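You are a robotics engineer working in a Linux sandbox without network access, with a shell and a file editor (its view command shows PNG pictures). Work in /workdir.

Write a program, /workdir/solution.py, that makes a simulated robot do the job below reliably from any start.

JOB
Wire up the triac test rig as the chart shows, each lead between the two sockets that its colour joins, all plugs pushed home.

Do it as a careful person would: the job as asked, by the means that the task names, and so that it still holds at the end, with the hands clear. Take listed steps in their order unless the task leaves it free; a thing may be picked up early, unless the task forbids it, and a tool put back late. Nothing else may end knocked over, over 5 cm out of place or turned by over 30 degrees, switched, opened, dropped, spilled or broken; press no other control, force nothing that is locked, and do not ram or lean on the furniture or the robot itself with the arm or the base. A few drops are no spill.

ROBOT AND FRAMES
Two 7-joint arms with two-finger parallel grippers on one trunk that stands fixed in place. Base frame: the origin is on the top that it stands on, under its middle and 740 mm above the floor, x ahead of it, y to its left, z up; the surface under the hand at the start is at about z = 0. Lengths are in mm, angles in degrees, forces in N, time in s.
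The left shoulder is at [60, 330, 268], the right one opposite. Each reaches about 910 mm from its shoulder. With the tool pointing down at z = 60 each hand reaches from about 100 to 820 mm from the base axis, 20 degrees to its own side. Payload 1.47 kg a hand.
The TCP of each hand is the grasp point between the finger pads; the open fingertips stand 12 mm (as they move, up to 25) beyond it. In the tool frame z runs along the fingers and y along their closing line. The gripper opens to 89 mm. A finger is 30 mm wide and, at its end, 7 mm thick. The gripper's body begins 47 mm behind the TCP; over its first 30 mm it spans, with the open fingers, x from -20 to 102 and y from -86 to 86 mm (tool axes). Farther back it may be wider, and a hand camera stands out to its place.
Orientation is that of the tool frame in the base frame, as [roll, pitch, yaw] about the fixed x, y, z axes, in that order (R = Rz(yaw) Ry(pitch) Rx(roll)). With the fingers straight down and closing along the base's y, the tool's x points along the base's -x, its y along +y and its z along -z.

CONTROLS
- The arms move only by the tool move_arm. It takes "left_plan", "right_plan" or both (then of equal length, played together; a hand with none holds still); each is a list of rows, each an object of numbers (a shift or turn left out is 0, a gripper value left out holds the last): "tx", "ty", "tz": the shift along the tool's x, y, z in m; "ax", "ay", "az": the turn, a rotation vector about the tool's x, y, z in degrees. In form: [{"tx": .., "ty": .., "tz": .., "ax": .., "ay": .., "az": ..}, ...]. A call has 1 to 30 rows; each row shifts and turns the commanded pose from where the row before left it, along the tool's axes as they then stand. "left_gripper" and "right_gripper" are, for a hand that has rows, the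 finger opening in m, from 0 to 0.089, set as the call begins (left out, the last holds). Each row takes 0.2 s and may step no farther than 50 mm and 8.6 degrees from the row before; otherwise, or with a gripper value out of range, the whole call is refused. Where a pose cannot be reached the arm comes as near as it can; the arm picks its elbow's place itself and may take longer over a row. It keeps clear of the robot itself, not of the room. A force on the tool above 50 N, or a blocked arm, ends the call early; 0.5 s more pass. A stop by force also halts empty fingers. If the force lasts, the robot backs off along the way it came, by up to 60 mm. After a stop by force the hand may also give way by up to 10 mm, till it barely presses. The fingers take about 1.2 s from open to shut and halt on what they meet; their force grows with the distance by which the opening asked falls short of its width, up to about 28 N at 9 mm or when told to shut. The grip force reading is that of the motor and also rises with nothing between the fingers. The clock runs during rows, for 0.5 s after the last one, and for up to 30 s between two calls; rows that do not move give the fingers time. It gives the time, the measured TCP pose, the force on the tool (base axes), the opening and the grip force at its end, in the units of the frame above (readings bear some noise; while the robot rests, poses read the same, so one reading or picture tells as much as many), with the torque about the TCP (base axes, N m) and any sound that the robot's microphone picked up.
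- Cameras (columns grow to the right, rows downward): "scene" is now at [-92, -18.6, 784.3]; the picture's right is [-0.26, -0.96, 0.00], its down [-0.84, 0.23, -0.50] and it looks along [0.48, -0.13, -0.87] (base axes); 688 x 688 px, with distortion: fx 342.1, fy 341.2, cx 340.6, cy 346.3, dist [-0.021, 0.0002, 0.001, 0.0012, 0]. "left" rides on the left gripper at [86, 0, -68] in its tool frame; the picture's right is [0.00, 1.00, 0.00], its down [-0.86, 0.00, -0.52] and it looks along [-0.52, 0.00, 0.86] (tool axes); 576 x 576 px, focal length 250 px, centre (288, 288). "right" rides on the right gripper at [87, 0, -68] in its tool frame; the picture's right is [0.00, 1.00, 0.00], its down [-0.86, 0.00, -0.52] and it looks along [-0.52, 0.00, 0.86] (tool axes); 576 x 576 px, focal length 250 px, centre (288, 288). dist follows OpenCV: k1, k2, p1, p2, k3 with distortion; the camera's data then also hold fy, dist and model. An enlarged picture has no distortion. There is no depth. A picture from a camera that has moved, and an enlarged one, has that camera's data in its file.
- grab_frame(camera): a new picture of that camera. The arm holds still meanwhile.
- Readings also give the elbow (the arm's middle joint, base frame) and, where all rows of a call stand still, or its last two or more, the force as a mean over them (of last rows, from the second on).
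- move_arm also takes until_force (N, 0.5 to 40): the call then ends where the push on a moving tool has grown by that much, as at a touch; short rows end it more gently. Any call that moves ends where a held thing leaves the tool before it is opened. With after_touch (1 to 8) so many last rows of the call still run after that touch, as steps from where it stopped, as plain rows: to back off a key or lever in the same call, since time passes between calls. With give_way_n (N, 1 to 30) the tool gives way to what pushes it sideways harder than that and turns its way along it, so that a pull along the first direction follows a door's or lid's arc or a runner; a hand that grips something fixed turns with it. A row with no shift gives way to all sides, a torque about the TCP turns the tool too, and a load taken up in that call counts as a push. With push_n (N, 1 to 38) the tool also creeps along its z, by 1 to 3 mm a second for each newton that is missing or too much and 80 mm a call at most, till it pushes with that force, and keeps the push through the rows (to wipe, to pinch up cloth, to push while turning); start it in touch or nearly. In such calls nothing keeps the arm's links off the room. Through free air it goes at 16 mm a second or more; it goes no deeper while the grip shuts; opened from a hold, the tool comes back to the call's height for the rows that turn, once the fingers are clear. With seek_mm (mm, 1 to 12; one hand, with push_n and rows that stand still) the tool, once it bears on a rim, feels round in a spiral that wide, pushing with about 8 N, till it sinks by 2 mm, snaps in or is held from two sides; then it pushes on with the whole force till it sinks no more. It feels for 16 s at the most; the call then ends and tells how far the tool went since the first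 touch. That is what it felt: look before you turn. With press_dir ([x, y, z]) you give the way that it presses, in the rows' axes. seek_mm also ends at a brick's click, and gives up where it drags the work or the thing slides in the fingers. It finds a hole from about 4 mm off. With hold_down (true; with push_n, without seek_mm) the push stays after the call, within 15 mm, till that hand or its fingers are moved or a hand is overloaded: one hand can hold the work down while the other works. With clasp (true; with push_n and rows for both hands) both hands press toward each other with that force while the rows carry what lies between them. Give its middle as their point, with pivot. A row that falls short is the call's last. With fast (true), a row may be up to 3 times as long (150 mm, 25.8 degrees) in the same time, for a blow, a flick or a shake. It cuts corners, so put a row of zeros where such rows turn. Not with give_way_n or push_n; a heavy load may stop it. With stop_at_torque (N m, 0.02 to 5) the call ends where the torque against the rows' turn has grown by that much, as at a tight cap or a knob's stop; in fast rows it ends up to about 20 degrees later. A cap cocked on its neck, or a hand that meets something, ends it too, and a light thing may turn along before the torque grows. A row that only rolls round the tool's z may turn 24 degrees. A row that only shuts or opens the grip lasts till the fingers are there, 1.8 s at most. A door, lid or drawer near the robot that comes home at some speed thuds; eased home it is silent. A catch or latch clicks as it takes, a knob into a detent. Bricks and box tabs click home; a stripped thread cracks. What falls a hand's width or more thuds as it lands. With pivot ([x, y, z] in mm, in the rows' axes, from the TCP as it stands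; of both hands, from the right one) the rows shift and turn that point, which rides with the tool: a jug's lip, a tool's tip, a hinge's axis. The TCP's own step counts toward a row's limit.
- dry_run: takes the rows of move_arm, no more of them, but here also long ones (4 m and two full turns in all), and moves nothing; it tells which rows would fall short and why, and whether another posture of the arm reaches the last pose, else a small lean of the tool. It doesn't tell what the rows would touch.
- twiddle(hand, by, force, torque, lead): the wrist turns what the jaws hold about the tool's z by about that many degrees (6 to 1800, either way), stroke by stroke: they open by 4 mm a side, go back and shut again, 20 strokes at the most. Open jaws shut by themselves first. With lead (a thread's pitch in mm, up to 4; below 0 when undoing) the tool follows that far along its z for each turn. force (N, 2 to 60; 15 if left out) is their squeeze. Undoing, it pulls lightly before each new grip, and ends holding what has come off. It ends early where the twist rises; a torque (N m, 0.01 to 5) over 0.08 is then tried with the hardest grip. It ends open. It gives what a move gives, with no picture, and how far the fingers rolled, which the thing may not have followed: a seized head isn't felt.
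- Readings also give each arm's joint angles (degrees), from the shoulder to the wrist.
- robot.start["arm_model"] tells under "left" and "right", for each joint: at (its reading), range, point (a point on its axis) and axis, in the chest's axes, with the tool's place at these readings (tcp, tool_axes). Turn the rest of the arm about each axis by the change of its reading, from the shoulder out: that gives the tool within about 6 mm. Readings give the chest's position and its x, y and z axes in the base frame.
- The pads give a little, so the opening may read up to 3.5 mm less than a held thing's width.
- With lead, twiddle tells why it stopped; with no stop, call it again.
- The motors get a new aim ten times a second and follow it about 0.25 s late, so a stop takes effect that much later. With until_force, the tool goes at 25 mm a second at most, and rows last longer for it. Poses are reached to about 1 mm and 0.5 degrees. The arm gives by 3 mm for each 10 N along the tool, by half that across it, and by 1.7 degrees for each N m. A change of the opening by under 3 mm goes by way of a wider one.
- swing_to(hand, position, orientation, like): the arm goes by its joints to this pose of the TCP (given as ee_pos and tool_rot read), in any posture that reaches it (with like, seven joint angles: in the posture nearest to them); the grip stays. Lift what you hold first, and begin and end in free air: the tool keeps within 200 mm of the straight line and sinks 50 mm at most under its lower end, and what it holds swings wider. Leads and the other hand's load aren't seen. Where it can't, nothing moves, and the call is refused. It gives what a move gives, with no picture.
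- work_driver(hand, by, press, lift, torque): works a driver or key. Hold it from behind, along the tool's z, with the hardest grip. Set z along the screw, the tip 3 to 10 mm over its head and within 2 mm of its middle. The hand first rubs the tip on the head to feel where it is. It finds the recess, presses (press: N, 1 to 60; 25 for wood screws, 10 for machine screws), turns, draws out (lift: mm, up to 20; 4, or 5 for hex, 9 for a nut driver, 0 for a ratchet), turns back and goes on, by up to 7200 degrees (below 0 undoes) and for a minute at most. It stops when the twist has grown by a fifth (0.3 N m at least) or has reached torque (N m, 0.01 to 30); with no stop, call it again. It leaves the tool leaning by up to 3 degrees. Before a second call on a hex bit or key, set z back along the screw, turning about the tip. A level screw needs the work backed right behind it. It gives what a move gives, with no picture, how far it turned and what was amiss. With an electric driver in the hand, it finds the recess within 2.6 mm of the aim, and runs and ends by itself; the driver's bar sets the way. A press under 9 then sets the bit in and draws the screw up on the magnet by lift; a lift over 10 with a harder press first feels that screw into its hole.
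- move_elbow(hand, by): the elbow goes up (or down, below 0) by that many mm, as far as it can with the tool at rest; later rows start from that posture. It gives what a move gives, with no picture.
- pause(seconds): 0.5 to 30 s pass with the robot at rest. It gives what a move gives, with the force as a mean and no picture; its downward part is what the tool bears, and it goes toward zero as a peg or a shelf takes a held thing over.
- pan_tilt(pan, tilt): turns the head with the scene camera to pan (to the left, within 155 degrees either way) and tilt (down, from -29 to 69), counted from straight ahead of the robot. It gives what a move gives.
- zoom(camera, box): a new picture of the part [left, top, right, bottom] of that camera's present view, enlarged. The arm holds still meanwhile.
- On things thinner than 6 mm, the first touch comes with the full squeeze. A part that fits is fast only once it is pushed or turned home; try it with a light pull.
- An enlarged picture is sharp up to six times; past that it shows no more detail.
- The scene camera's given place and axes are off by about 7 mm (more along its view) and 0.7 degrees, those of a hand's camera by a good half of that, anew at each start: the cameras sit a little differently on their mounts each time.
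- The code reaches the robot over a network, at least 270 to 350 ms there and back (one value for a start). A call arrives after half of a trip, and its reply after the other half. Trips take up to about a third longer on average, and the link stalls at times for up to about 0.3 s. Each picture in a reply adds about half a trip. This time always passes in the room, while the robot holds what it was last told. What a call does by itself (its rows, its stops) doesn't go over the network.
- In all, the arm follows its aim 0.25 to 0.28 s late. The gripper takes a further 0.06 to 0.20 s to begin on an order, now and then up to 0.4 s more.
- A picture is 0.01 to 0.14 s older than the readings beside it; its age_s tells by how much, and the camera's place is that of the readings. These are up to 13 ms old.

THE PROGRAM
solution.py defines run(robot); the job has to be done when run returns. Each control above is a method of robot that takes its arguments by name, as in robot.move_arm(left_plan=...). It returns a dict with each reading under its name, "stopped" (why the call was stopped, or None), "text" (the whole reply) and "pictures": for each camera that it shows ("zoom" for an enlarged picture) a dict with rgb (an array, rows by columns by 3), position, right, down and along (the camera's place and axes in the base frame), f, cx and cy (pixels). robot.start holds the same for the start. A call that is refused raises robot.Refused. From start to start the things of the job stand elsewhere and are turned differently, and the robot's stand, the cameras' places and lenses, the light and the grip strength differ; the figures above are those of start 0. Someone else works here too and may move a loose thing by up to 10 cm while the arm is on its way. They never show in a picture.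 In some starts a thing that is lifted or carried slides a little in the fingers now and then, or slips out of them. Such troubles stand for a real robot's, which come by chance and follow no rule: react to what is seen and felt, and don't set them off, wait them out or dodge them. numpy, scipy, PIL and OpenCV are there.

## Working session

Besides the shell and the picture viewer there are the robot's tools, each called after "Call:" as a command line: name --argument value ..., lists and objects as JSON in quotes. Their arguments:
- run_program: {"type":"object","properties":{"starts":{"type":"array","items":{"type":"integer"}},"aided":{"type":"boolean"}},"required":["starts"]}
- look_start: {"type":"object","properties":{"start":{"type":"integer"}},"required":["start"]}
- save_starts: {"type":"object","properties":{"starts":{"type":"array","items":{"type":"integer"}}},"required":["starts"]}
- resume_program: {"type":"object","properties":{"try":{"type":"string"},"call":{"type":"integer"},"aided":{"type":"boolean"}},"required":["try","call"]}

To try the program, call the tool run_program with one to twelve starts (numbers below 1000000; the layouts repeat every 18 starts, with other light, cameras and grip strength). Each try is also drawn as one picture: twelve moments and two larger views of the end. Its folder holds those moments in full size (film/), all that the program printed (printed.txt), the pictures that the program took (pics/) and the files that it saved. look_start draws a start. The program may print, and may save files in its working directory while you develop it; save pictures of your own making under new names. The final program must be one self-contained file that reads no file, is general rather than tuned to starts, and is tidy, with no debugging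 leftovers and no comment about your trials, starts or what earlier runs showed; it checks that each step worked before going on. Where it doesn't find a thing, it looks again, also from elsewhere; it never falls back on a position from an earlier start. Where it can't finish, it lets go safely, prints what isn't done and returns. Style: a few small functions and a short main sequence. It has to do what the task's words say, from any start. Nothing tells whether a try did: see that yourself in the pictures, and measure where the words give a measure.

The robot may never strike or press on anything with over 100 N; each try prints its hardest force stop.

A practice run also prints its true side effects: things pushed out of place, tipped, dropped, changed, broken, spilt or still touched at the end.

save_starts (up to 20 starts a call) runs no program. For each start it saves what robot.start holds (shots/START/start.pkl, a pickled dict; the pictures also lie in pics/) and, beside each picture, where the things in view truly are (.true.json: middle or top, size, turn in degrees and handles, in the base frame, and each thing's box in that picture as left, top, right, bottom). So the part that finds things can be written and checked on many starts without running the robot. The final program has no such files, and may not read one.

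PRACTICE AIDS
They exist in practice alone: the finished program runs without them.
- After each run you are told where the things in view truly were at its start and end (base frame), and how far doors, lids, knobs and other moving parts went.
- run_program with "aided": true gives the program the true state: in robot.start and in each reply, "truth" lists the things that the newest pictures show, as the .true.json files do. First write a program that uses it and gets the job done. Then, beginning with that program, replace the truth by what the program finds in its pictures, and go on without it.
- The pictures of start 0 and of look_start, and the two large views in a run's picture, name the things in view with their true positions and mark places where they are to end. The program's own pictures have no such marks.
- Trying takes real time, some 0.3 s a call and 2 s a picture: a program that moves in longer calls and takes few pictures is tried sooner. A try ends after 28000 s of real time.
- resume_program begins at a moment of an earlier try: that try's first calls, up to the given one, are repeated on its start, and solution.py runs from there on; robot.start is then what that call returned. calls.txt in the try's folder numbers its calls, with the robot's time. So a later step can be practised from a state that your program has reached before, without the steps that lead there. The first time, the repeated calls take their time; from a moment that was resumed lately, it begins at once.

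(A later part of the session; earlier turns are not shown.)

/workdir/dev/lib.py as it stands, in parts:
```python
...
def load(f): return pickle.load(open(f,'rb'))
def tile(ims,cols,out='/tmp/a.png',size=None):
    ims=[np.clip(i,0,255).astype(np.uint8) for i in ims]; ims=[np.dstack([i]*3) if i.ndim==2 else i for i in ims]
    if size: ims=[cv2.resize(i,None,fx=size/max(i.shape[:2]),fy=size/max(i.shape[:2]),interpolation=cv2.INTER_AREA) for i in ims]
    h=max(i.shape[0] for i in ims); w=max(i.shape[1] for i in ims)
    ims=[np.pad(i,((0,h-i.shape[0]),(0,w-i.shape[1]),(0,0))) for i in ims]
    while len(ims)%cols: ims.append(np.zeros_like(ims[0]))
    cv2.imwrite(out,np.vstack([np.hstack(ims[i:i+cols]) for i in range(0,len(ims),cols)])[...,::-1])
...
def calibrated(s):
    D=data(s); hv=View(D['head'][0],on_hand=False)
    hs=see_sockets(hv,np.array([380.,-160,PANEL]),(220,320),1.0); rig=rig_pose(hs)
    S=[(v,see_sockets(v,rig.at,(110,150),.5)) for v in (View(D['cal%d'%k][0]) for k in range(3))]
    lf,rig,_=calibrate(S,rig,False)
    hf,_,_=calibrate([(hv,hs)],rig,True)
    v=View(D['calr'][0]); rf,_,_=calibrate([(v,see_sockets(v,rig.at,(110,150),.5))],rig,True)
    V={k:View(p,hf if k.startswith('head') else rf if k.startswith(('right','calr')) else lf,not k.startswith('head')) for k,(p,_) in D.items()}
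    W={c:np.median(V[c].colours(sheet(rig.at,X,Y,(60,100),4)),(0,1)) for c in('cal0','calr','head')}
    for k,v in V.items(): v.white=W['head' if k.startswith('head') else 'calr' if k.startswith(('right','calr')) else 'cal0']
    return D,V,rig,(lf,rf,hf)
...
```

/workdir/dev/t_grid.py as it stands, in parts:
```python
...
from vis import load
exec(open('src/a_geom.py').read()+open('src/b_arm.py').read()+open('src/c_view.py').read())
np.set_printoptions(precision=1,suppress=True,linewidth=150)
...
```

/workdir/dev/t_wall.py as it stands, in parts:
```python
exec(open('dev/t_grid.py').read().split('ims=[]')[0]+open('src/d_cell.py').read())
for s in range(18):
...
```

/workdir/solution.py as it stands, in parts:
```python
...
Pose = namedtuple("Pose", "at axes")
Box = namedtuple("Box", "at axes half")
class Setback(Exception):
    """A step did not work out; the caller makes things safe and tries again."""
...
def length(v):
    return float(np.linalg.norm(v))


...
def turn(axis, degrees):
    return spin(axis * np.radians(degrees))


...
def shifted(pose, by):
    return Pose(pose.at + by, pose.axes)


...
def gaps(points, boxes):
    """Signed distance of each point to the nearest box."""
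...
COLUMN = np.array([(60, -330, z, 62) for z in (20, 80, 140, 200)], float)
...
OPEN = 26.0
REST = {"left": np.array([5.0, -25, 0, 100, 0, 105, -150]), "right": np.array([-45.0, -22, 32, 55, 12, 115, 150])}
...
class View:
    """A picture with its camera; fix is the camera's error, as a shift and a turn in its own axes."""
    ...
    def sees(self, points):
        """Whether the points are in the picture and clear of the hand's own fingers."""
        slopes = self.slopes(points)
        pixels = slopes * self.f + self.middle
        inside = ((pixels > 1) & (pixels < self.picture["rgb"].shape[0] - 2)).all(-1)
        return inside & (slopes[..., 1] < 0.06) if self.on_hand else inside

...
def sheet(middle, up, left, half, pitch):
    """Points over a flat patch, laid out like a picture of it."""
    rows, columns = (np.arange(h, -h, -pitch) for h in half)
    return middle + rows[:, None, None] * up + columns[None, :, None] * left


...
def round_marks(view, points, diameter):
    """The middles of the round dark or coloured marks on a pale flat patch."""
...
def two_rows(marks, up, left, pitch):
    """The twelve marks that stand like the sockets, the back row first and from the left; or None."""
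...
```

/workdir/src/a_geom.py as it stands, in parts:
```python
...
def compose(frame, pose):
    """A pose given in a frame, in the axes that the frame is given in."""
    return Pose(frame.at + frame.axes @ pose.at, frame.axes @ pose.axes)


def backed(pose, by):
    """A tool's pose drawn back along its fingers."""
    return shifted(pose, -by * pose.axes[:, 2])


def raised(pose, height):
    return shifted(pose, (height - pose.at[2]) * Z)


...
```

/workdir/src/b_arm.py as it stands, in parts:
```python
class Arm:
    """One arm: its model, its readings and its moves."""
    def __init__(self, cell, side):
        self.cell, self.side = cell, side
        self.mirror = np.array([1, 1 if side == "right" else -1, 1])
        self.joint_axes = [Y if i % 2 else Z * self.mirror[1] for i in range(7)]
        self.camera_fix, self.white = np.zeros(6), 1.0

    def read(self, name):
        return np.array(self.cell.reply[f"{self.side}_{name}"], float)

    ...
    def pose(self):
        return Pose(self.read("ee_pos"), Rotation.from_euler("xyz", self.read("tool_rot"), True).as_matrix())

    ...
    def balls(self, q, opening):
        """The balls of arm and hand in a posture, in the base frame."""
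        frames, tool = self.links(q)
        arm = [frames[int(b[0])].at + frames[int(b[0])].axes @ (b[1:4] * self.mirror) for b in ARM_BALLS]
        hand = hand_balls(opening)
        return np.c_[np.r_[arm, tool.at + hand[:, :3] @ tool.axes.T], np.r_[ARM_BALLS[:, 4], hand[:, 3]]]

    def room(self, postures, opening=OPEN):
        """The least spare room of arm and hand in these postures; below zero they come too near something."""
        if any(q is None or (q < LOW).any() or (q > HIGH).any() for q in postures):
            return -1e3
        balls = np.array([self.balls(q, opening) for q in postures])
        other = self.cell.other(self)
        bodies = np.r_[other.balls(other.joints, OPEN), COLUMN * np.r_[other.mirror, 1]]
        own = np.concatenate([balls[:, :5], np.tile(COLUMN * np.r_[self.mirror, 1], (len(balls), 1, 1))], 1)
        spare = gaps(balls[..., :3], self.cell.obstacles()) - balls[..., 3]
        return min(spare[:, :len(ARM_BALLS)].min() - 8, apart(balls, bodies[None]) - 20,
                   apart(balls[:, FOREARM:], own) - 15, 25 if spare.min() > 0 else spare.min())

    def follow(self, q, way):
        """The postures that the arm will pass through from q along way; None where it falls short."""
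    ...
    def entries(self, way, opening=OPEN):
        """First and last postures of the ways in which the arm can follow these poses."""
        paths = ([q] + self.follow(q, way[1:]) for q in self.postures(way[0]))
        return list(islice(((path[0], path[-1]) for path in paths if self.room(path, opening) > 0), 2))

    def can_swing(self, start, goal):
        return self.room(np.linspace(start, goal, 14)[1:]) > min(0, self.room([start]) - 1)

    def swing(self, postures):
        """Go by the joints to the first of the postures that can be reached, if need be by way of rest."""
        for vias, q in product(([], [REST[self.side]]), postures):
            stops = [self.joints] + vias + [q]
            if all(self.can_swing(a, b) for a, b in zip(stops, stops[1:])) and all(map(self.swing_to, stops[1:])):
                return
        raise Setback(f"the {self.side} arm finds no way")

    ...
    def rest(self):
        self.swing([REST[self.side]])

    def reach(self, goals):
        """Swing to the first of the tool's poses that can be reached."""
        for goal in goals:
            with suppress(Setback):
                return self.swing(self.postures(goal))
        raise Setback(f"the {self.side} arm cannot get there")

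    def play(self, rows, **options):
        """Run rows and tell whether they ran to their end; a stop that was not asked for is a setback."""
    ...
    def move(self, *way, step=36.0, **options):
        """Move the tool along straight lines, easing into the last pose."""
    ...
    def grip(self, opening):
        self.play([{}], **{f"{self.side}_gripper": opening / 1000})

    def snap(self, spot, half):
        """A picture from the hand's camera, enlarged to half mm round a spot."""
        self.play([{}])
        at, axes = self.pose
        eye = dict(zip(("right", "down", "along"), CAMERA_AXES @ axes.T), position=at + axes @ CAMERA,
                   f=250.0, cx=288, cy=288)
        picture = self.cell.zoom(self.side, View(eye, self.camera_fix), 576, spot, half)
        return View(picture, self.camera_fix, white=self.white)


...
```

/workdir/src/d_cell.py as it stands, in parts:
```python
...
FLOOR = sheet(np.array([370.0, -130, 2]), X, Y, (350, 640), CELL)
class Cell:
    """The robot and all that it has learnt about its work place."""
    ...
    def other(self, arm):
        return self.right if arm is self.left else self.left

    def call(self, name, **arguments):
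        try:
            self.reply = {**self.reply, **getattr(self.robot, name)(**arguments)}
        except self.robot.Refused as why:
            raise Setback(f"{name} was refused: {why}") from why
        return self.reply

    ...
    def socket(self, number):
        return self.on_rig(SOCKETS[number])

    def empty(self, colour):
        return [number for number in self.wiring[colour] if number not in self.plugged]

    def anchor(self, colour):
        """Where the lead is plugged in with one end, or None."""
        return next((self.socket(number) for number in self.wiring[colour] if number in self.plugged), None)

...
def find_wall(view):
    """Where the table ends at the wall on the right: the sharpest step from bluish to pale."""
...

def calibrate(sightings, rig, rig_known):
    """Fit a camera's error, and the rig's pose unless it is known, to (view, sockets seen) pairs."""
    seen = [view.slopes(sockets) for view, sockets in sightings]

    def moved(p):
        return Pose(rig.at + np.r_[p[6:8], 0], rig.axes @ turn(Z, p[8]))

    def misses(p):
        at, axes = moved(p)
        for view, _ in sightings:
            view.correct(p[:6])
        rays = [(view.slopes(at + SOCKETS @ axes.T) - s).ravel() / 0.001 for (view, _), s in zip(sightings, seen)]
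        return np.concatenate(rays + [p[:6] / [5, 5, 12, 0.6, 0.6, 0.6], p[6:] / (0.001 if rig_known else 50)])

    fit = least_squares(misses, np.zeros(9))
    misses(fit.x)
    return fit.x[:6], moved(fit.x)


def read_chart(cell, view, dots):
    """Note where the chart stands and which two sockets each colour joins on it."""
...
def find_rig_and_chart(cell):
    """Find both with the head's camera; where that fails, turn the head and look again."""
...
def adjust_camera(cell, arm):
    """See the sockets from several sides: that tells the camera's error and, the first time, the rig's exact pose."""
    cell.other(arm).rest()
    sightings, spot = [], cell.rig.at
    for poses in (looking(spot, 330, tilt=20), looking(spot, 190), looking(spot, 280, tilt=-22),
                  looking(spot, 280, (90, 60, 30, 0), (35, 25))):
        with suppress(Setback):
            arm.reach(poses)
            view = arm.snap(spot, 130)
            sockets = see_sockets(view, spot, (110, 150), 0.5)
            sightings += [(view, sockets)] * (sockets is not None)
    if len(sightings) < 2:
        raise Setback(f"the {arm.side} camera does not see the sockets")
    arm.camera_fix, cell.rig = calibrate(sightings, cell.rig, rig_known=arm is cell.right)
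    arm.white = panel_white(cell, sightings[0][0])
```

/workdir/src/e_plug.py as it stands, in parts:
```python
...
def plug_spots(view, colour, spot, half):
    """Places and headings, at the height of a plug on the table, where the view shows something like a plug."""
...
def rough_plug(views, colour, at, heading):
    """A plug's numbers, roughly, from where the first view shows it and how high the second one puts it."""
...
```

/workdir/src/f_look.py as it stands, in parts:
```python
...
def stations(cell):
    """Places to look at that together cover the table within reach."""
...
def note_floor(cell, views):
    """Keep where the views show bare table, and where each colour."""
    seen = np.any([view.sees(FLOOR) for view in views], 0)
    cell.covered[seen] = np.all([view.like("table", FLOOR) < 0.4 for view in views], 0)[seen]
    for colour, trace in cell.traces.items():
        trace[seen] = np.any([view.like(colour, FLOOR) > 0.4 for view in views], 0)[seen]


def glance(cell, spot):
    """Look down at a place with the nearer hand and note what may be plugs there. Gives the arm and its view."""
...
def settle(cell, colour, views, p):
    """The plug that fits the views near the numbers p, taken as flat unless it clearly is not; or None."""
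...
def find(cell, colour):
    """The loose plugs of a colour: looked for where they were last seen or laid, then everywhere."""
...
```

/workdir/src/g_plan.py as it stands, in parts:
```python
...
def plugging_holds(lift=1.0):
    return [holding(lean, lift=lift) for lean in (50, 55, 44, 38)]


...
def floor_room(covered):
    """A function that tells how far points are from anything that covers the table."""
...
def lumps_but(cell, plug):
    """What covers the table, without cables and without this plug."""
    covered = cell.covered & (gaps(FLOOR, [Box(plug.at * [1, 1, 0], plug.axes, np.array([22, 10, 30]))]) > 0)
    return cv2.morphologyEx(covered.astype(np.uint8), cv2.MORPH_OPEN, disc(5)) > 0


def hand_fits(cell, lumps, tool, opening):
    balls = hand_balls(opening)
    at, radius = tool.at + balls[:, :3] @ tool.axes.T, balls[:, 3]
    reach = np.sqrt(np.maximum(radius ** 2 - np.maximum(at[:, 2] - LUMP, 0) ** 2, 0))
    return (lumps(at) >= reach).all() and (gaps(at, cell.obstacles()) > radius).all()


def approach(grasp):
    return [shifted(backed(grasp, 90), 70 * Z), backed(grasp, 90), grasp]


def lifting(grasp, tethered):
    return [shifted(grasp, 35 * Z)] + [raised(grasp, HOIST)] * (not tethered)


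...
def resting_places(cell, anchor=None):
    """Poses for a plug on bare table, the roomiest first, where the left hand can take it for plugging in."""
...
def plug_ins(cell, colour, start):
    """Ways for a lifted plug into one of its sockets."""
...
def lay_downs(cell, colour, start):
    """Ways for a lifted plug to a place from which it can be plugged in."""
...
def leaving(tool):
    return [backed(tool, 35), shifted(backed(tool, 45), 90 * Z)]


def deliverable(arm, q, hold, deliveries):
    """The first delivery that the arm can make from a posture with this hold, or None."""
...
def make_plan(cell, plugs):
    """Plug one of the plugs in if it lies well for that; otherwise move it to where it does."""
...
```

```bash
cd /workdir && python - <<'E'
s=open('src/b_arm.py').read()
s=s.replace('''    def room(self, postures, opening=OPEN):
        """The least spare room of arm and hand in these postures; below zero they come too near something."""''','''    def room(self, postures, opening=OPEN, beside=None):
        """The least spare room in these postures, with the other arm at rest or in the posture beside."""''')
s=s.replace('''other.balls(other.joints, OPEN), COLUMN''','''other.balls(REST[other.side] if beside is None else beside, OPEN), COLUMN''')
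s=s.replace('''        return self.room(np.linspace(start, goal, 14)[1:]) > min(0, self.room([start]) - 1)
''','''        beside = self.cell.other(self).joints
        return self.room(np.linspace(start, goal, 14)[1:], OPEN, beside) > min(0, self.room([start], OPEN, beside) - 1)
''')
s=s.replace('''    def reach(self, goals):
        """Swing to the first of the tool's poses that can be reached."""
        for goal in goals:
            with suppress(Setback):
                return self.swing(self.postures(goal))
''','''    def reach(self, goals):
        """Swing to the first of the tool's poses that can be reached, with the other arm out of the way."""
        for postures in filter(None, map(self.postures, goals)):
            with suppress(Setback):
                self.cell.other(self).rest()
                return self.swing(postures)
''')
s=s.replace('''    def snap(self''','''    def holds(self):
        return 2.5 < self.read("opening") < 30 and self.read("gripper_force") > 10

    def snap(self''')
s=s.replace('''        self.camera_fix, self.white = np.zeros(6), 1.0
''','''        self.camera_fix, self.white = np.zeros(6), 1.0
        self.load = None  # the colour and the hold of the plug in the hand
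''')
open('src/b_arm.py','w').write(s)
s=open('src/d_cell.py').read()
s=s.replace('''    cell.other(arm).rest()
    sightings''','''    sightings''')
open('src/d_cell.py','w').write(s)
s=open('src/f_look.py').read()
s=s.replace('''            cell.other(arm).rest()
''','')
open('src/f_look.py','w').write(s)
E
cat > src/h_act.py <<'E'


# ---------------------------------------------------------------- handling

def take(cell, plan):
    """Check from close by that the plug still lies there, grip it and lift it."""
    arm, plug, hold = plan.arm, plan.plug, plan.hold
    cell.other(arm).rest()
    arm.grip(hold.opening)
    arm.swing([plan.posture])
    arm.move(backed(compose(plug.pose, hold.pose), 90))
    plug = settle(cell, plug.colour, plug.views + [arm.snap(plug.pose.at, 50)], plug.numbers)
    if not plug:
        raise Setback("the plug is no longer where it was seen")
    grasp = compose(plug.pose, hold.pose)
    arm.move(backed(grasp, 22))
    if not arm.move(grasp, until_force=5):
        arm.move(backed(arm.pose, 1.5))
    short = (arm.pose.at - grasp.at) @ plug.pose.axes * [1, 0, 1]
    if short[2] > 5:
        raise Setback("the fingers met something on their way to the plug")
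    arm.grip(0)
    if not arm.holds():
        raise Setback("the fingers closed on nothing")
    arm.load = plug.colour, Hold(shifted(hold.pose, short), hold.opening)
    hoist(cell, arm, plug)


def hoist(cell, arm, plug):
    """Lift the plug, and with it the whole lead unless it is plugged in; pull it free if it is caught."""
    tethered = cell.anchor(plug.colour) is not None
    way = lifting(arm.pose, tethered)
    free = arm.move(*way, until_force=6)
    near = np.linalg.norm(FLOOR - plug.pose.at, axis=-1) < 260
    cell.covered &= ~(ndimage.binary_dilation(cell.traces[plug.colour], iterations=3) & near)
    cell.covered &= gaps(FLOOR, [Box(*plug.pose, np.array([34, 12, 8]))]) > 0
    if not free:
        if arm.holds() and not tethered:
            arm.move(way[-1], until_force=30)
        raise Setback("the lead was caught")


def carry(cell, arm, delivery):
    colour, hold = arm.load
    cell.hints[colour] = [(pose.at, 0) for pose in (delivery.goal, delivery.trailing) if pose][delivery.socket is not None:]
    way = [compose(pose, hold.pose) for pose in delivery.way]
    if delivery.trailing:
        arm.move(way[0])
        cell.call("pause", seconds=2)
        arm.move(*way[1:3], step=14)
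        way = way[3:]
    arm.move(*way, step=25)
    return compose(delivery.goal, hold.pose)


def let_go(arm):
    arm.grip(max(OPEN - 2, arm.read("opening") + 10))
    arm.load = None
    arm.move(*leaving(arm.pose), step=20)


def lay_down(cell, arm, delivery):
    goal = carry(cell, arm, delivery)
    arm.move(shifted(goal, 15 * Z))
    arm.move(goal, until_force=3)
    let_go(arm)


def push_home(cell, arm, home, seek):
    """Feel the pin into the socket and push; tells whether it snapped home."""
    arm.move(shifted(home, 28 * Z))
    arm.move(shifted(home, 18 * Z), until_force=3)
    arm.play([{}, {}], push_n=16, seek_mm=seek, press_dir=(-Z @ arm.pose.axes).tolist())
    return "snap" in cell.reply["text"]


def plug_in(cell, arm, delivery):
    if abs(arm.read("opening") - 11.8) > 2:
        raise Setback("the plug does not sit well in the fingers")
    home = carry(cell, arm, delivery)
    for seek in (6, 11):
        if push_home(cell, arm, home, seek):
            cell.plugged[delivery.socket] = arm.pose
            return let_go(arm)
        arm.move(shifted(arm.pose, 25 * Z), step=10)
    arm.move(compose(delivery.way[-1], arm.load[1].pose))
    raise Setback("the plug does not go into its socket")


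def make_safe(cell, arm):
    """After a setback: lay down what the hand holds, and take the hand up and away."""
    with suppress(Setback):
        if arm.load and arm.holds():
            colour, hold = arm.load
            held = compose(arm.pose, Pose(-hold.pose.at @ hold.pose.axes, hold.pose.axes.T))
            delivery = deliverable(arm, arm.joints, hold, lay_downs(cell, colour, held))
            if delivery:
                return lay_down(cell, arm, delivery)
    with suppress(Setback):
        if arm.holds():
            arm.move(raised(arm.pose, 20), until_force=3)
        if arm.holds() or arm.pose.at[2] < 130:
            let_go(arm)
    arm.load = None
E
cat > src/i_main.py <<'E'


# ---------------------------------------------------------------- the job

def survey(cell):
    """Learn where the wall, the rig, the chart and the leads are, and adjust the hands' cameras."""
    first = cell.robot.start["pictures"]["right"]
    cell.wall = find_wall(View(first)) + 10
    cell.call("move_arm", left_plan=[{}], right_plan=[{}], left_gripper=OPEN / 1000, right_gripper=OPEN / 1000)
    cell.left.rest()
    cell.right.rest()
    find_rig_and_chart(cell)
    adjust_camera(cell, cell.left)
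    for spot in stations(cell)[3:6]:
        glance(cell, spot)
    adjust_camera(cell, cell.right)
    cell.wall = find_wall(View(first, cell.right.camera_fix)) + 4
    glance(cell, stations(cell)[0])


def advance(cell, colour):
    """One step for a lead: plug one of its ends in, or move it to where that can be done."""
    plan = make_plan(cell, find(cell, colour))
    try:
        take(cell, plan)
        (lay_down if plan.delivery.socket is None else plug_in)(cell, plan.arm, plan.delivery)
    except Setback:
        make_safe(cell, plan.arm)
        raise


def wire_up(cell):
    """Lead by lead, the back row first; a lead that gives trouble waits till the others have had their turn."""
    order = sorted(COLOURS, key=lambda colour: [number // 6 for number in cell.wiring[colour]])
    for _, colour in product(range(4), order):
        setbacks = 0
        for _ in range(8):
            if not cell.empty(colour) or setbacks > 2:
                break
            try:
                advance(cell, colour)
            except Setback as why:
                print(f"{colour} lead: {why}")
                setbacks += 1


def run(robot):
    cell = Cell(robot)
    try:
        survey(cell)
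        wire_up(cell)
    except Setback as why:
        print(f"Giving up: {why}")
    for arm in (cell.left, cell.right):
        with suppress(Setback):
            arm.rest()
    undone = [colour for colour in COLOURS if not cell.wiring or cell.empty(colour)]
    print(f"Not done: the {', '.join(undone)} lead." if undone else "All leads are plugged in.")
E
cat > dev/log.py <<'E'


# ======== dev logging
import pickle, time, traceback, sys, io
np.set_printoptions(precision=1, suppress=True, linewidth=170)
_LOG = []; _N = [0]; _CELL = [None]
def log(*a):
    c = _CELL[0]
    line = '[%d %.0f] ' % (_N[0], c.reply['time_s'] if c else 0) + ' '.join(str(x) for x in a)
    with open('log.txt', 'a') as f: f.write(line + '\n')
_init = Cell.__init__
def _i(self, robot): _init(self, robot); _CELL[0] = self
Cell.__init__ = _i
_call = Cell.call
def _c(self, name, **kw):
    try: r = _call(self, name, **kw)
    except Setback as e:
        log('REFUSED', name, str(e)[:200]); raise
    finally: _N[0] += 1
    extra = [l for l in r['text'].split('\n') if 'heard' in l or 'first touch' in l or 'short' in l]
    if r['stopped'] or extra: log('   ', name, {k: v for k, v in kw.items() if 'plan' not in k and k not in ('press_dir','like','orientation')}, str(r['stopped'])[:110], [e[:230] for e in extra], 'F', r['left_wrist_force'], r['right_wrist_force'])
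    return r
Cell.call = _c
def _state(name):
    c = _CELL[0]
    d = {k: v for k, v in vars(c).items() if k not in ('robot', 'reply', 'left', 'right', 'head', 'chance')}
    d = {k: (tuple(v) if isinstance(v, (Pose, Box)) else v) for k, v in d.items()}
    d['plugged'] = {k: tuple(v) for k, v in c.plugged.items()}
    d['covered'] = np.packbits(c.covered); d['traces'] = {k: np.packbits(v) for k, v in c.traces.items()}
    d['arms'] = {a.side: (a.camera_fix, a.white) for a in (c.left, c.right)}
    d['reply'] = {k: v for k, v in c.reply.items() if k not in ('pictures', 'arm_model')}
    pickle.dump(d, open('state_%04d_%s.pkl' % (_N[0], name), 'wb'))
_snap = Arm.snap
def _s(self, spot, half):
    v = _snap(self, spot, half); v.tag = '%04d' % _N[0]
    cv2.imwrite('v%s.png' % v.tag, v.picture['rgb'][..., ::-1])
    pickle.dump(({k: x for k, x in v.picture.items() if k != 'rgb'}, self.camera_fix, self.white, spot, _CELL[0].reply.get('truth')), open('v%s.pkl' % v.tag, 'wb'))
    return v
Arm.snap = _s
def _truth(colour, at):
    best = None
    for t in _CELL[0].reply.get('truth') or []:
        if t['name'] == colour + ' plug' and length(np.array(t['centre']) - at) < 15: best = t
    return best
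def _wrap(name, before=None, after=None):
    f = globals()[name]
    def g(*a, **k):
        if before: before(*a, **k)
        t = time.process_time(); r = f(*a, **k)
        if after: after(r, time.process_time() - t, *a, **k)
        return r
    globals()[name] = g
def _ps(p): return None if p is None else '%s h%.0f' % (p.at.round(), np.degrees(np.arctan2(*(p.axes[:, 0] if abs(p.axes[2, 0]) < .7 else p.axes[:, 2])[1::-1])) % 360)
def _settled(r, dt, cell, colour, views, p):
    if r is None: return log('  settle none', colour, np.array(p), [v.tag for v in views])
    t = _truth(colour, r.pose.at)
    log('  plug', colour, r.numbers, 'crowd %.2f' % r.crowding, [v.tag for v in views], '' if t is None else 'err %s dh %.1f tilt %s' % ((r.pose.at + 4 * r.pose.axes[:, 0] - t['centre']) @ r.pose.axes, (r.numbers[3] - t['yaw'] - 270 + 180) % 360 - 180, t['tilt']))
_wrap('settle', after=_settled)
_wrap('survey', after=lambda r, dt, c: log('survey rig', c.rig.at, 'wall', c.wall, 'chart', c.chart.at, c.wiring, c.left.camera_fix, c.right.camera_fix, {k: [h[0][:2].round().tolist() for h in v] for k, v in c.hints.items()}))
_wrap('advance', before=lambda c, colour: (log('ADVANCE', colour, sorted(c.plugged)), _state('advance_' + colour)))
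_wrap('glance', before=lambda c, spot: log('  glance', spot))
_wrap('make_plan', before=lambda c, plugs: (_state('plan'), pickle.dump([(p.colour, p.numbers, p.crowding) for p in plugs], open('plugs_%04d.pkl' % _N[0], 'wb'))),
      after=lambda p, dt, c, plugs: log('  PLAN %.1fs' % dt, p.arm.side, _ps(p.plug.pose), 'toolz', p.hold.pose.axes[:, 2].round(2).tolist(), 'q', p.posture.round(), 'socket', p.delivery.socket, 'goal', _ps(p.delivery.goal), 'trail', _ps(p.delivery.trailing)))
_wrap('hoist', before=lambda c, arm, plug: log('  gripped', arm.read('opening'), arm.read('gripper_force'), 'F', arm.read('wrist_force')))
_wrap('push_home', after=lambda r, dt, c, arm, home, seek: log('  PUSH', r, arm.pose.at - home.at, 'F', arm.read('wrist_force'), 'open', arm.read('opening')))
_wrap('make_safe', before=lambda c, arm: log('  make_safe', arm.side, arm.pose.at, arm.read('opening'), traceback.format_exc().strip().split('\n')[-1]))
_print = print
def print(*a): log('PRINT', *a); (_print(*a) if a[0].startswith(('Not', 'All', 'Giv')) else None)
_run = run
def run(robot):
    try: _run(robot)
    except Exception:
        log(traceback.format_exc()); _print(traceback.format_exc()[-400:])
E
cat > dev/build.sh <<'E'
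#!/bin/bash
# build.sh [extra dev files]
cd /workdir && cat src/*.py "$@" > solution.py && python -c "import ast;ast.parse(open('solution.py').read())" && wc -l solution.py
E
chmod +x dev/build.sh; dev/build.sh dev/log.py
cat > dev/t_plan0.py <<'E'
exec(open('/workdir/dev/lib.py').read())
class Fake:
    class Refused(Exception): pass
def fake_cell(s):
    D,V,rig,fx=calibrated(s)
    r=Fake(); r.start=load(f'/workdir/shots/{s}/start.pkl')
    c=Cell(r); c.rig=rig
    c.wall=find_wall(View(r.start['pictures']['right'],fx[1]))+4
    up=turn(Y,30)@Z
    dots=two_rows(round_marks(V['head'],sheet(np.array([590,-100.,125]),up,Y,(260,420),1.5),24),up,Y,45)
    read_chart(c,V['head'],dots)
    for k in('left0','right0','cal0','leftz0','rightz0'): note_floor(c,[V[k]])
    return c,V
if __name__=='__main__':
  ims=[]
  for s in eval(sys.argv[1]):
    c,V=fake_cell(s); print(s,'wall',c.wall,'rig',c.rig.at,'chart',c.chart.at, list(c.wiring.values())==[[1,4],[2,5],[7,9],[6,8],[3,11],[0,10]])
    ims.append(~c.covered*255)
    for side,spot,cols in(('right',np.array([280,-380,0.]),("red","yellow","purple")),('left',np.array([280,120,0.]),("black","blue","green"))):
        vs=[V[side+'z0'],V[side+'z1']]; note_floor(c,vs)
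        for col in cols:
            plugs=[]
            for at,h in plug_spots(vs[0],col,spot,260):
                p=vs[1].sees(at+CROSS).all() and settle(c,col,vs,rough_plug(vs,col,at,h))
                if p: plugs.append(p)
            if not plugs: print('  ',col,'none'); continue
            t=time.time()
            try:
                p=make_plan(c,sorted(plugs,key=lambda p:p.crowding))
                print('  ',col,len(plugs),'%.1fs'%(time.time()-t),p.arm.side,p.plug.numbers[:5].round(),'cr%.2f'%p.plug.crowding,p.hold.pose.axes[:,2],p.delivery.socket,p.delivery.goal.at.round(),p.delivery.trailing.at.round())
            except Setback as e: print('  ',col,len(plugs),'%.1fs'%(time.time()-t),'FAIL',[p.numbers for p in plugs])
  tile(ims,2)
E
timeout 500 python dev/t_plan0.py "[0,2]"
```

```text
1161 solution.pyTraceback (most recent call last):
  File "/workdir/dev/t_plan0.py", line 17, in <module>
    c,V=fake_cell(s); print(s,'wall',c.wall,'rig',c.rig.at,'chart',c.chart.at, list(c.wiring.values())==[[1,4],[2,5],[7,9],[6,8],[3,11],[0,10]])
        ~~~~~~~~~^^^
  File "/workdir/dev/t_plan0.py", line 5, in fake_cell
    D,V,rig,fx=calibrated(s)
               ~~~~~~~~~~^^^
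  File "<string>", line 15, in calibrated
NameError: name 'rig_pose' is not defined. Did you mean: 'rows_pose'?
```

```bash
cd /workdir && wc -l src/*.py && sed -i 's/rig=rig_pose(hs)/rig=compose(rows_pose(hs),Pose(-SOCKETS.mean(0),np.eye(3)))/; s/lf,rig,_=calibrate/lf,rig=calibrate/; s/hf,_,_=/hf,_=/; s/rf,_,_=/rf,_=/' dev/lib.py && timeout 550 python dev/t_plan0.py "[0,2]"
```

```text
  134 src/a_geom.py
  174 src/b_arm.py
  110 src/c_view.py
  156 src/d_cell.py
  108 src/e_plug.py
   90 src/f_look.py
  154 src/g_plan.py
  104 src/h_act.py
   58 src/i_main.py
 1088 total
0 wall -542.0 rig [ 380.6 -153.3   48. ] chart [ 646.7 -261.9  112.9] True
   red 2 3.8s right [ 199. -314.    6.  180.    0.] cr0.01 [ 0.4  0.  -0.9] None [ 160. -160.    6.] [190.   7.   6.]
   yellow 2 5.2s right [ 261. -430.    6.  186.    0.] cr0.00 [ 0.4  0.  -0.9] None [ 160. -180.    6.] [190. -13.   6.]
   purple 2 3.9s right [ 256. -476.    6.  208.    0.] cr0.00 [ 0.4  0.  -0.9] None [ 160. -180.    6.] [130. -13.   6.]
   black none
   blue 2 26.6s left [209.  19.   6. 179.   0.] cr0.00 [ 0.4  0.  -0.9] None [ 160. -160.    6.] [190.   7.   6.]
   green 2 18.1s left [313.  49.   6. 177.   0.] cr0.00 [ 0.4  0.  -0.9] None [ 160. -160.    6.] [190.   7.   6.]
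2 wall -490.0 rig [363.7 -90.5  48. ] chart [602.6 -63.9 112.9] True
   red none
   yellow 2 4.5s right [ 213. -380.    6.  183.    0.] cr0.00 [ 0.4  0.  -0.9] None [ 140. -160.    6.] [198.  -0.   6.]
   purple 2 10.1s right [ 274. -421.    6.  169.    0.] cr0.00 [ 0.7  0.2 -0.7] None [ 140. -220.    6.] [ 300. -278.    6.]
   black 2 2.5s left [183. 141.   6. 155.   0.] cr0.00 [ 0.8  0.  -0.6] 0 [400.   4.  62.] [220. 100.   6.]
   blue 2 29.4s left [305. 130.   6. 160.   0.] cr0.00 [ 0.4  0.  -0.9] None [ 140. -160.    6.] [198.  -0.   6.]
   green 2 16.2s left [206.  23.   6. 184.   0.] cr0.00 [ 0.4  0.  -0.9] None [ 140. -160.    6.] [198.  -0.   6.]
```

```bash
cd /workdir && cat > dev/t_plan1.py <<'E'
exec(open('/workdir/dev/t_plan0.py').read().split("if __name__")[0])
s=int(sys.argv[1]); c,V=fake_cell(s)
vs=[V['leftz0'],V['leftz1']]; note_floor(c,vs)
im=np.dstack([~c.covered*255]*3).astype(np.uint8)
def P(p): return tuple(((FLOOR[0,0,:2]-p[:2])/CELL)[::-1].astype(int).tolist())
t=time.time()
for k,pose in enumerate(islice(resting_places(c),60)):
    cv2.line(im,P(pose.at),P(pose.at+20*pose.axes[:,0]),(255,0,0),1); cv2.circle(im,P(pose.at),2,(255,0,0),-1)
print(time.time()-t)
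tile([cv2.resize(im,None,fx=2,fy=2)],1)
for n in range(12): print(n,[p.at[:2].tolist()+[round(np.degrees(np.arctan2(p.axes[1,0],p.axes[0,0]))%360)] for p in islice(resting_places(c,c.socket(n)),3)])
for col in('blue','green'):
    for at,h in plug_spots(vs[0],col,np.array([280,120,0.]),260):
        p=vs[1].sees(at+CROSS).all() and settle(c,col,vs,rough_plug(vs,col,at,h))
        if not p: continue
        lumps=floor_room(lumps_but(c,p.pose))
        for hold in plugging_holds():
            g=compose(p.pose,hold.pose); way=approach(g)+lifting(g,False); e=c.left.entries(way)
            print(col,p.pose.at,hand_fits(c,lumps,g,26),len(e),len(c.left.postures(way[0])))
            for first,last in e[:1]:
                for d in islice(plug_ins(c,col,p.pose),4):
                    w=[compose(x,hold.pose) for x in d.way+[d.goal]]; path=c.left.follow(last,w+leaving(w[-1]))
                    rooms=[c.left.room([q]) for q in path]; k=int(np.argmin(rooms)); print('    ',d.socket,len(path),k,rooms[k],path[k],path[k-1])
E
timeout 550 python dev/t_plan1.py 0
```

```text
7.570537567138672
0 [[240.0, 100.0, 180], [260.0, 100.0, 180], [260.0, 80.0, 210]]
1 [[360.0, 80.0, 180], [380.0, 80.0, 180], [340.0, 80.0, 180]]
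2 []
3 []
4 []
5 []
6 [[160.0, -200.0, 240], [160.0, -160.0, 240], [160.0, -180.0, 240]]
7 [[160.0, -200.0, 240], [160.0, -160.0, 240], [160.0, -180.0, 240]]
8 [[160.0, -160.0, 240], [160.0, -200.0, 240], [160.0, -180.0, 240]]
9 [[160.0, -180.0, 240], [160.0, -140.0, 240], [160.0, -200.0, 240]]
10 [[160.0, -180.0, 240], [160.0, -200.0, 240], [160.0, -160.0, 240]]
11 [[160.0, -180.0, 240], [160.0, -200.0, 240], [160.0, -220.0, 240]]
blue [208.8  18.9   6. ] False 0 7
blue [208.8  18.9   6. ] False 0 7
blue [208.8  18.9   6. ] True 2 7
     6 42 13 -63.77976163975399 [ 75.2  21.8  42.9  79.8 -56.  105.1 -65.9] [ 76.5  22.2  42.8  75.9 -56.8 107.7 -68.2]
     6 41 18 -42.61661695910614 [ 51.6  -2.2  51.7 124.  -51.1  62.8 -69.8] [ 52.5   0.4  52.5 119.5 -51.8  66.6 -70.5]
     6 11 10 -1000.0 None [ 82.4  29.9  32.7  48.3 -45.  122.1 -68.5]
     6 40 16 -38.003219952205455 [  37.2  -28.1   53.8  139.4  -23.6   27.5 -112.8] [  39.8  -28.7   50.8  137.3  -21.6   30.5 -115.9]
blue [208.8  18.9   6. ] True 2 7
     6 42 13 -65.07901039539526 [ 76.7  23.6  44.1  80.7 -61.9 108.3 -63.9] [ 77.8  23.7  44.   77.2 -62.7 110.6 -66.3]
     6 41 19 -54.81281491542932 [ 49.2  -2.6  55.7 128.9 -58.4  63.4 -61.9] [ 49.9  -0.2  56.4 124.7 -58.5  66.9 -63.2]
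     6 12 11 -1000.0 None [101.1  48.5  24.4  21.1 -66.9 133.2 -78.7]
     6 40 16 -53.98107505355064 [  32.7  -33.4   58.4  142.5  -27.3   21.8 -106.8] [  35.9  -33.4   54.8  140.7  -25.7   24.9 -109.9]
blue [208.3 -19.1   6. ] False 0 7
blue [208.3 -19.1   6. ] False 0 7
blue [208.3 -19.1   6. ] True 2 7
     6 41 12 -44.58663669464204 [ 75.2  16.4  40.3  85.6 -52.1 102.3 -65.8] [ 76.1  16.7  40.3  81.9 -52.7 105.  -67.9]
     6 41 22 -51.90058762116444 [ 53.7 -14.2  42.1 142.6 -50.6  47.7 -68.9] [ 55.  -12.8  44.5 140.4 -49.3  51.  -67.6]
     6 10 9 -1000.0 None [ 89.6  33.   27.9  44.5 -50.1 125.5 -68.3]
     6 40 16 -38.144186216667364 [  42.7  -31.4   49.   143.1  -21.7   27.6 -114.4] [  45.   -32.    46.2  141.   -20.    30.8 -117.3]
blue [208.3 -19.1   6. ] True 2 7
     6 42 13 -83.34668400534369 [ 85.   26.   34.1  75.1 -61.  107.2 -66.5] [ 86.1  26.3  33.9  71.3 -61.8 109.4 -69. ]
     6 41 9 -48.929416917129224 [ 65.5   4.4  45.8  93.6 -55.3  87.1 -83.7] [ 62.2  -0.7  42.2  94.8 -42.8  83.1 -89.1]
     6 10 9 -1000.0 None [ 93.   38.9  23.   33.9 -50.7 126.2 -75. ]
     6 40 16 -50.42803975259912 [ 35.6 -23.   55.8 137.  -44.9  27.  -94.1] [ 39.2 -23.8  52.2 135.5 -41.3  29.2 -98.7]
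green [311.2  10.3   6. ] False 0 7
green [311.2  10.3   6. ] False 0 7
green [311.2  10.3   6. ] False 0 7
green [311.2  10.3   6. ] False 0 7
green [312.7  48.5   6. ] True 2 6
     7 46 16 -82.55791237370116 [ 80.6  24.8  36.3  68.3 -52.1 106.1 -71.9] [ 82.6  26.1  35.8  63.1 -53.4 109.3 -74.3]
     7 46 17 -48.237105555167126 [ 59.2   4.7  46.9  98.2 -44.3  79.2 -85.1] [ 59.6   4.9  47.1  94.8 -44.   82.  -87. ]
     7 15 14 -1000.0 None [ 91.8  41.3  22.3  26.4 -46.  126.7 -76.1]
     7 43 20 -11.701923742923931 [  39.4  -20.2   50.5  136.   -25.2   30.9 -114.1] [  38.6  -18.4   52.2  131.7  -25.7   34.2 -113.9]
green [312.7  48.5   6. ] True 2 6
     7 46 16 -81.08029027797271 [ 80.   23.8  34.2  67.5 -46.5 104.  -73.7] [ 82.   25.3  33.8  61.8 -47.9 107.7 -75.9]
     7 46 17 -48.66636553801139 [ 61.3   4.9  42.9  96.1 -39.   79.1 -88.7] [ 61.7   5.3  43.2  92.4 -38.9  82.1 -90.4]
     7 15 14 -1000.0 None [ 88.6  38.6  22.1  29.4 -39.3 124.2 -74.6]
     7 43 16 -6.413445061813562 [  46.8  -17.1   43.   120.7  -17.4   48.1 -124.9] [  47.2  -17.4   42.3  117.6  -16.4   51.2 -126.6]
green [312.7  48.5   6. ] True 2 6
     7 46 17 -63.77976177199971 [ 75.2  21.8  42.9  79.8 -56.  105.1 -65.9] [ 76.5  22.2  42.8  75.9 -56.8 107.7 -68.2]
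     7 45 22 -42.75952874477471 [ 48.2  -2.4  55.1 124.  -50.9  62.7 -69.9] [ 49.1   0.5  55.9 119.5 -51.8  66.7 -70.5]
     7 14 13 -1000.0 None [ 84.9  31.6  29.9  46.2 -47.9 123.  -70.1]
     7 43 19 -38.41492527076363 [  33.6  -30.9   57.1  139.8  -17.3   26.4 -117.4] [  36.1  -31.3   54.   137.7  -15.8   29.5 -120. ]
green [312.7  48.5   6. ] True 2 7
     7 46 17 -83.34638517310545 [ 80.7  27.5  41.   74.8 -63.9 109.3 -65.6] [ 82.   27.8  40.7  71.1 -64.8 111.5 -68.1]
     7 46 14 -48.92803201174818 [ 54.3   5.8  58.3  93.5 -56.9  88.4 -83. ] [ 50.6  -1.1  54.1  96.1 -45.4  82.5 -88.5]
     7 15 14 -1000.0 None [ 95.9  44.   24.4  27.5 -60.1 129.5 -77.7]
     7 43 19 -51.315854259157035 [  25.8  -31.8   64.3  138.8  -26.8   21.4 -106.9] [  29.1  -31.5   60.6  137.1  -25.3   24.4 -109.9]
```

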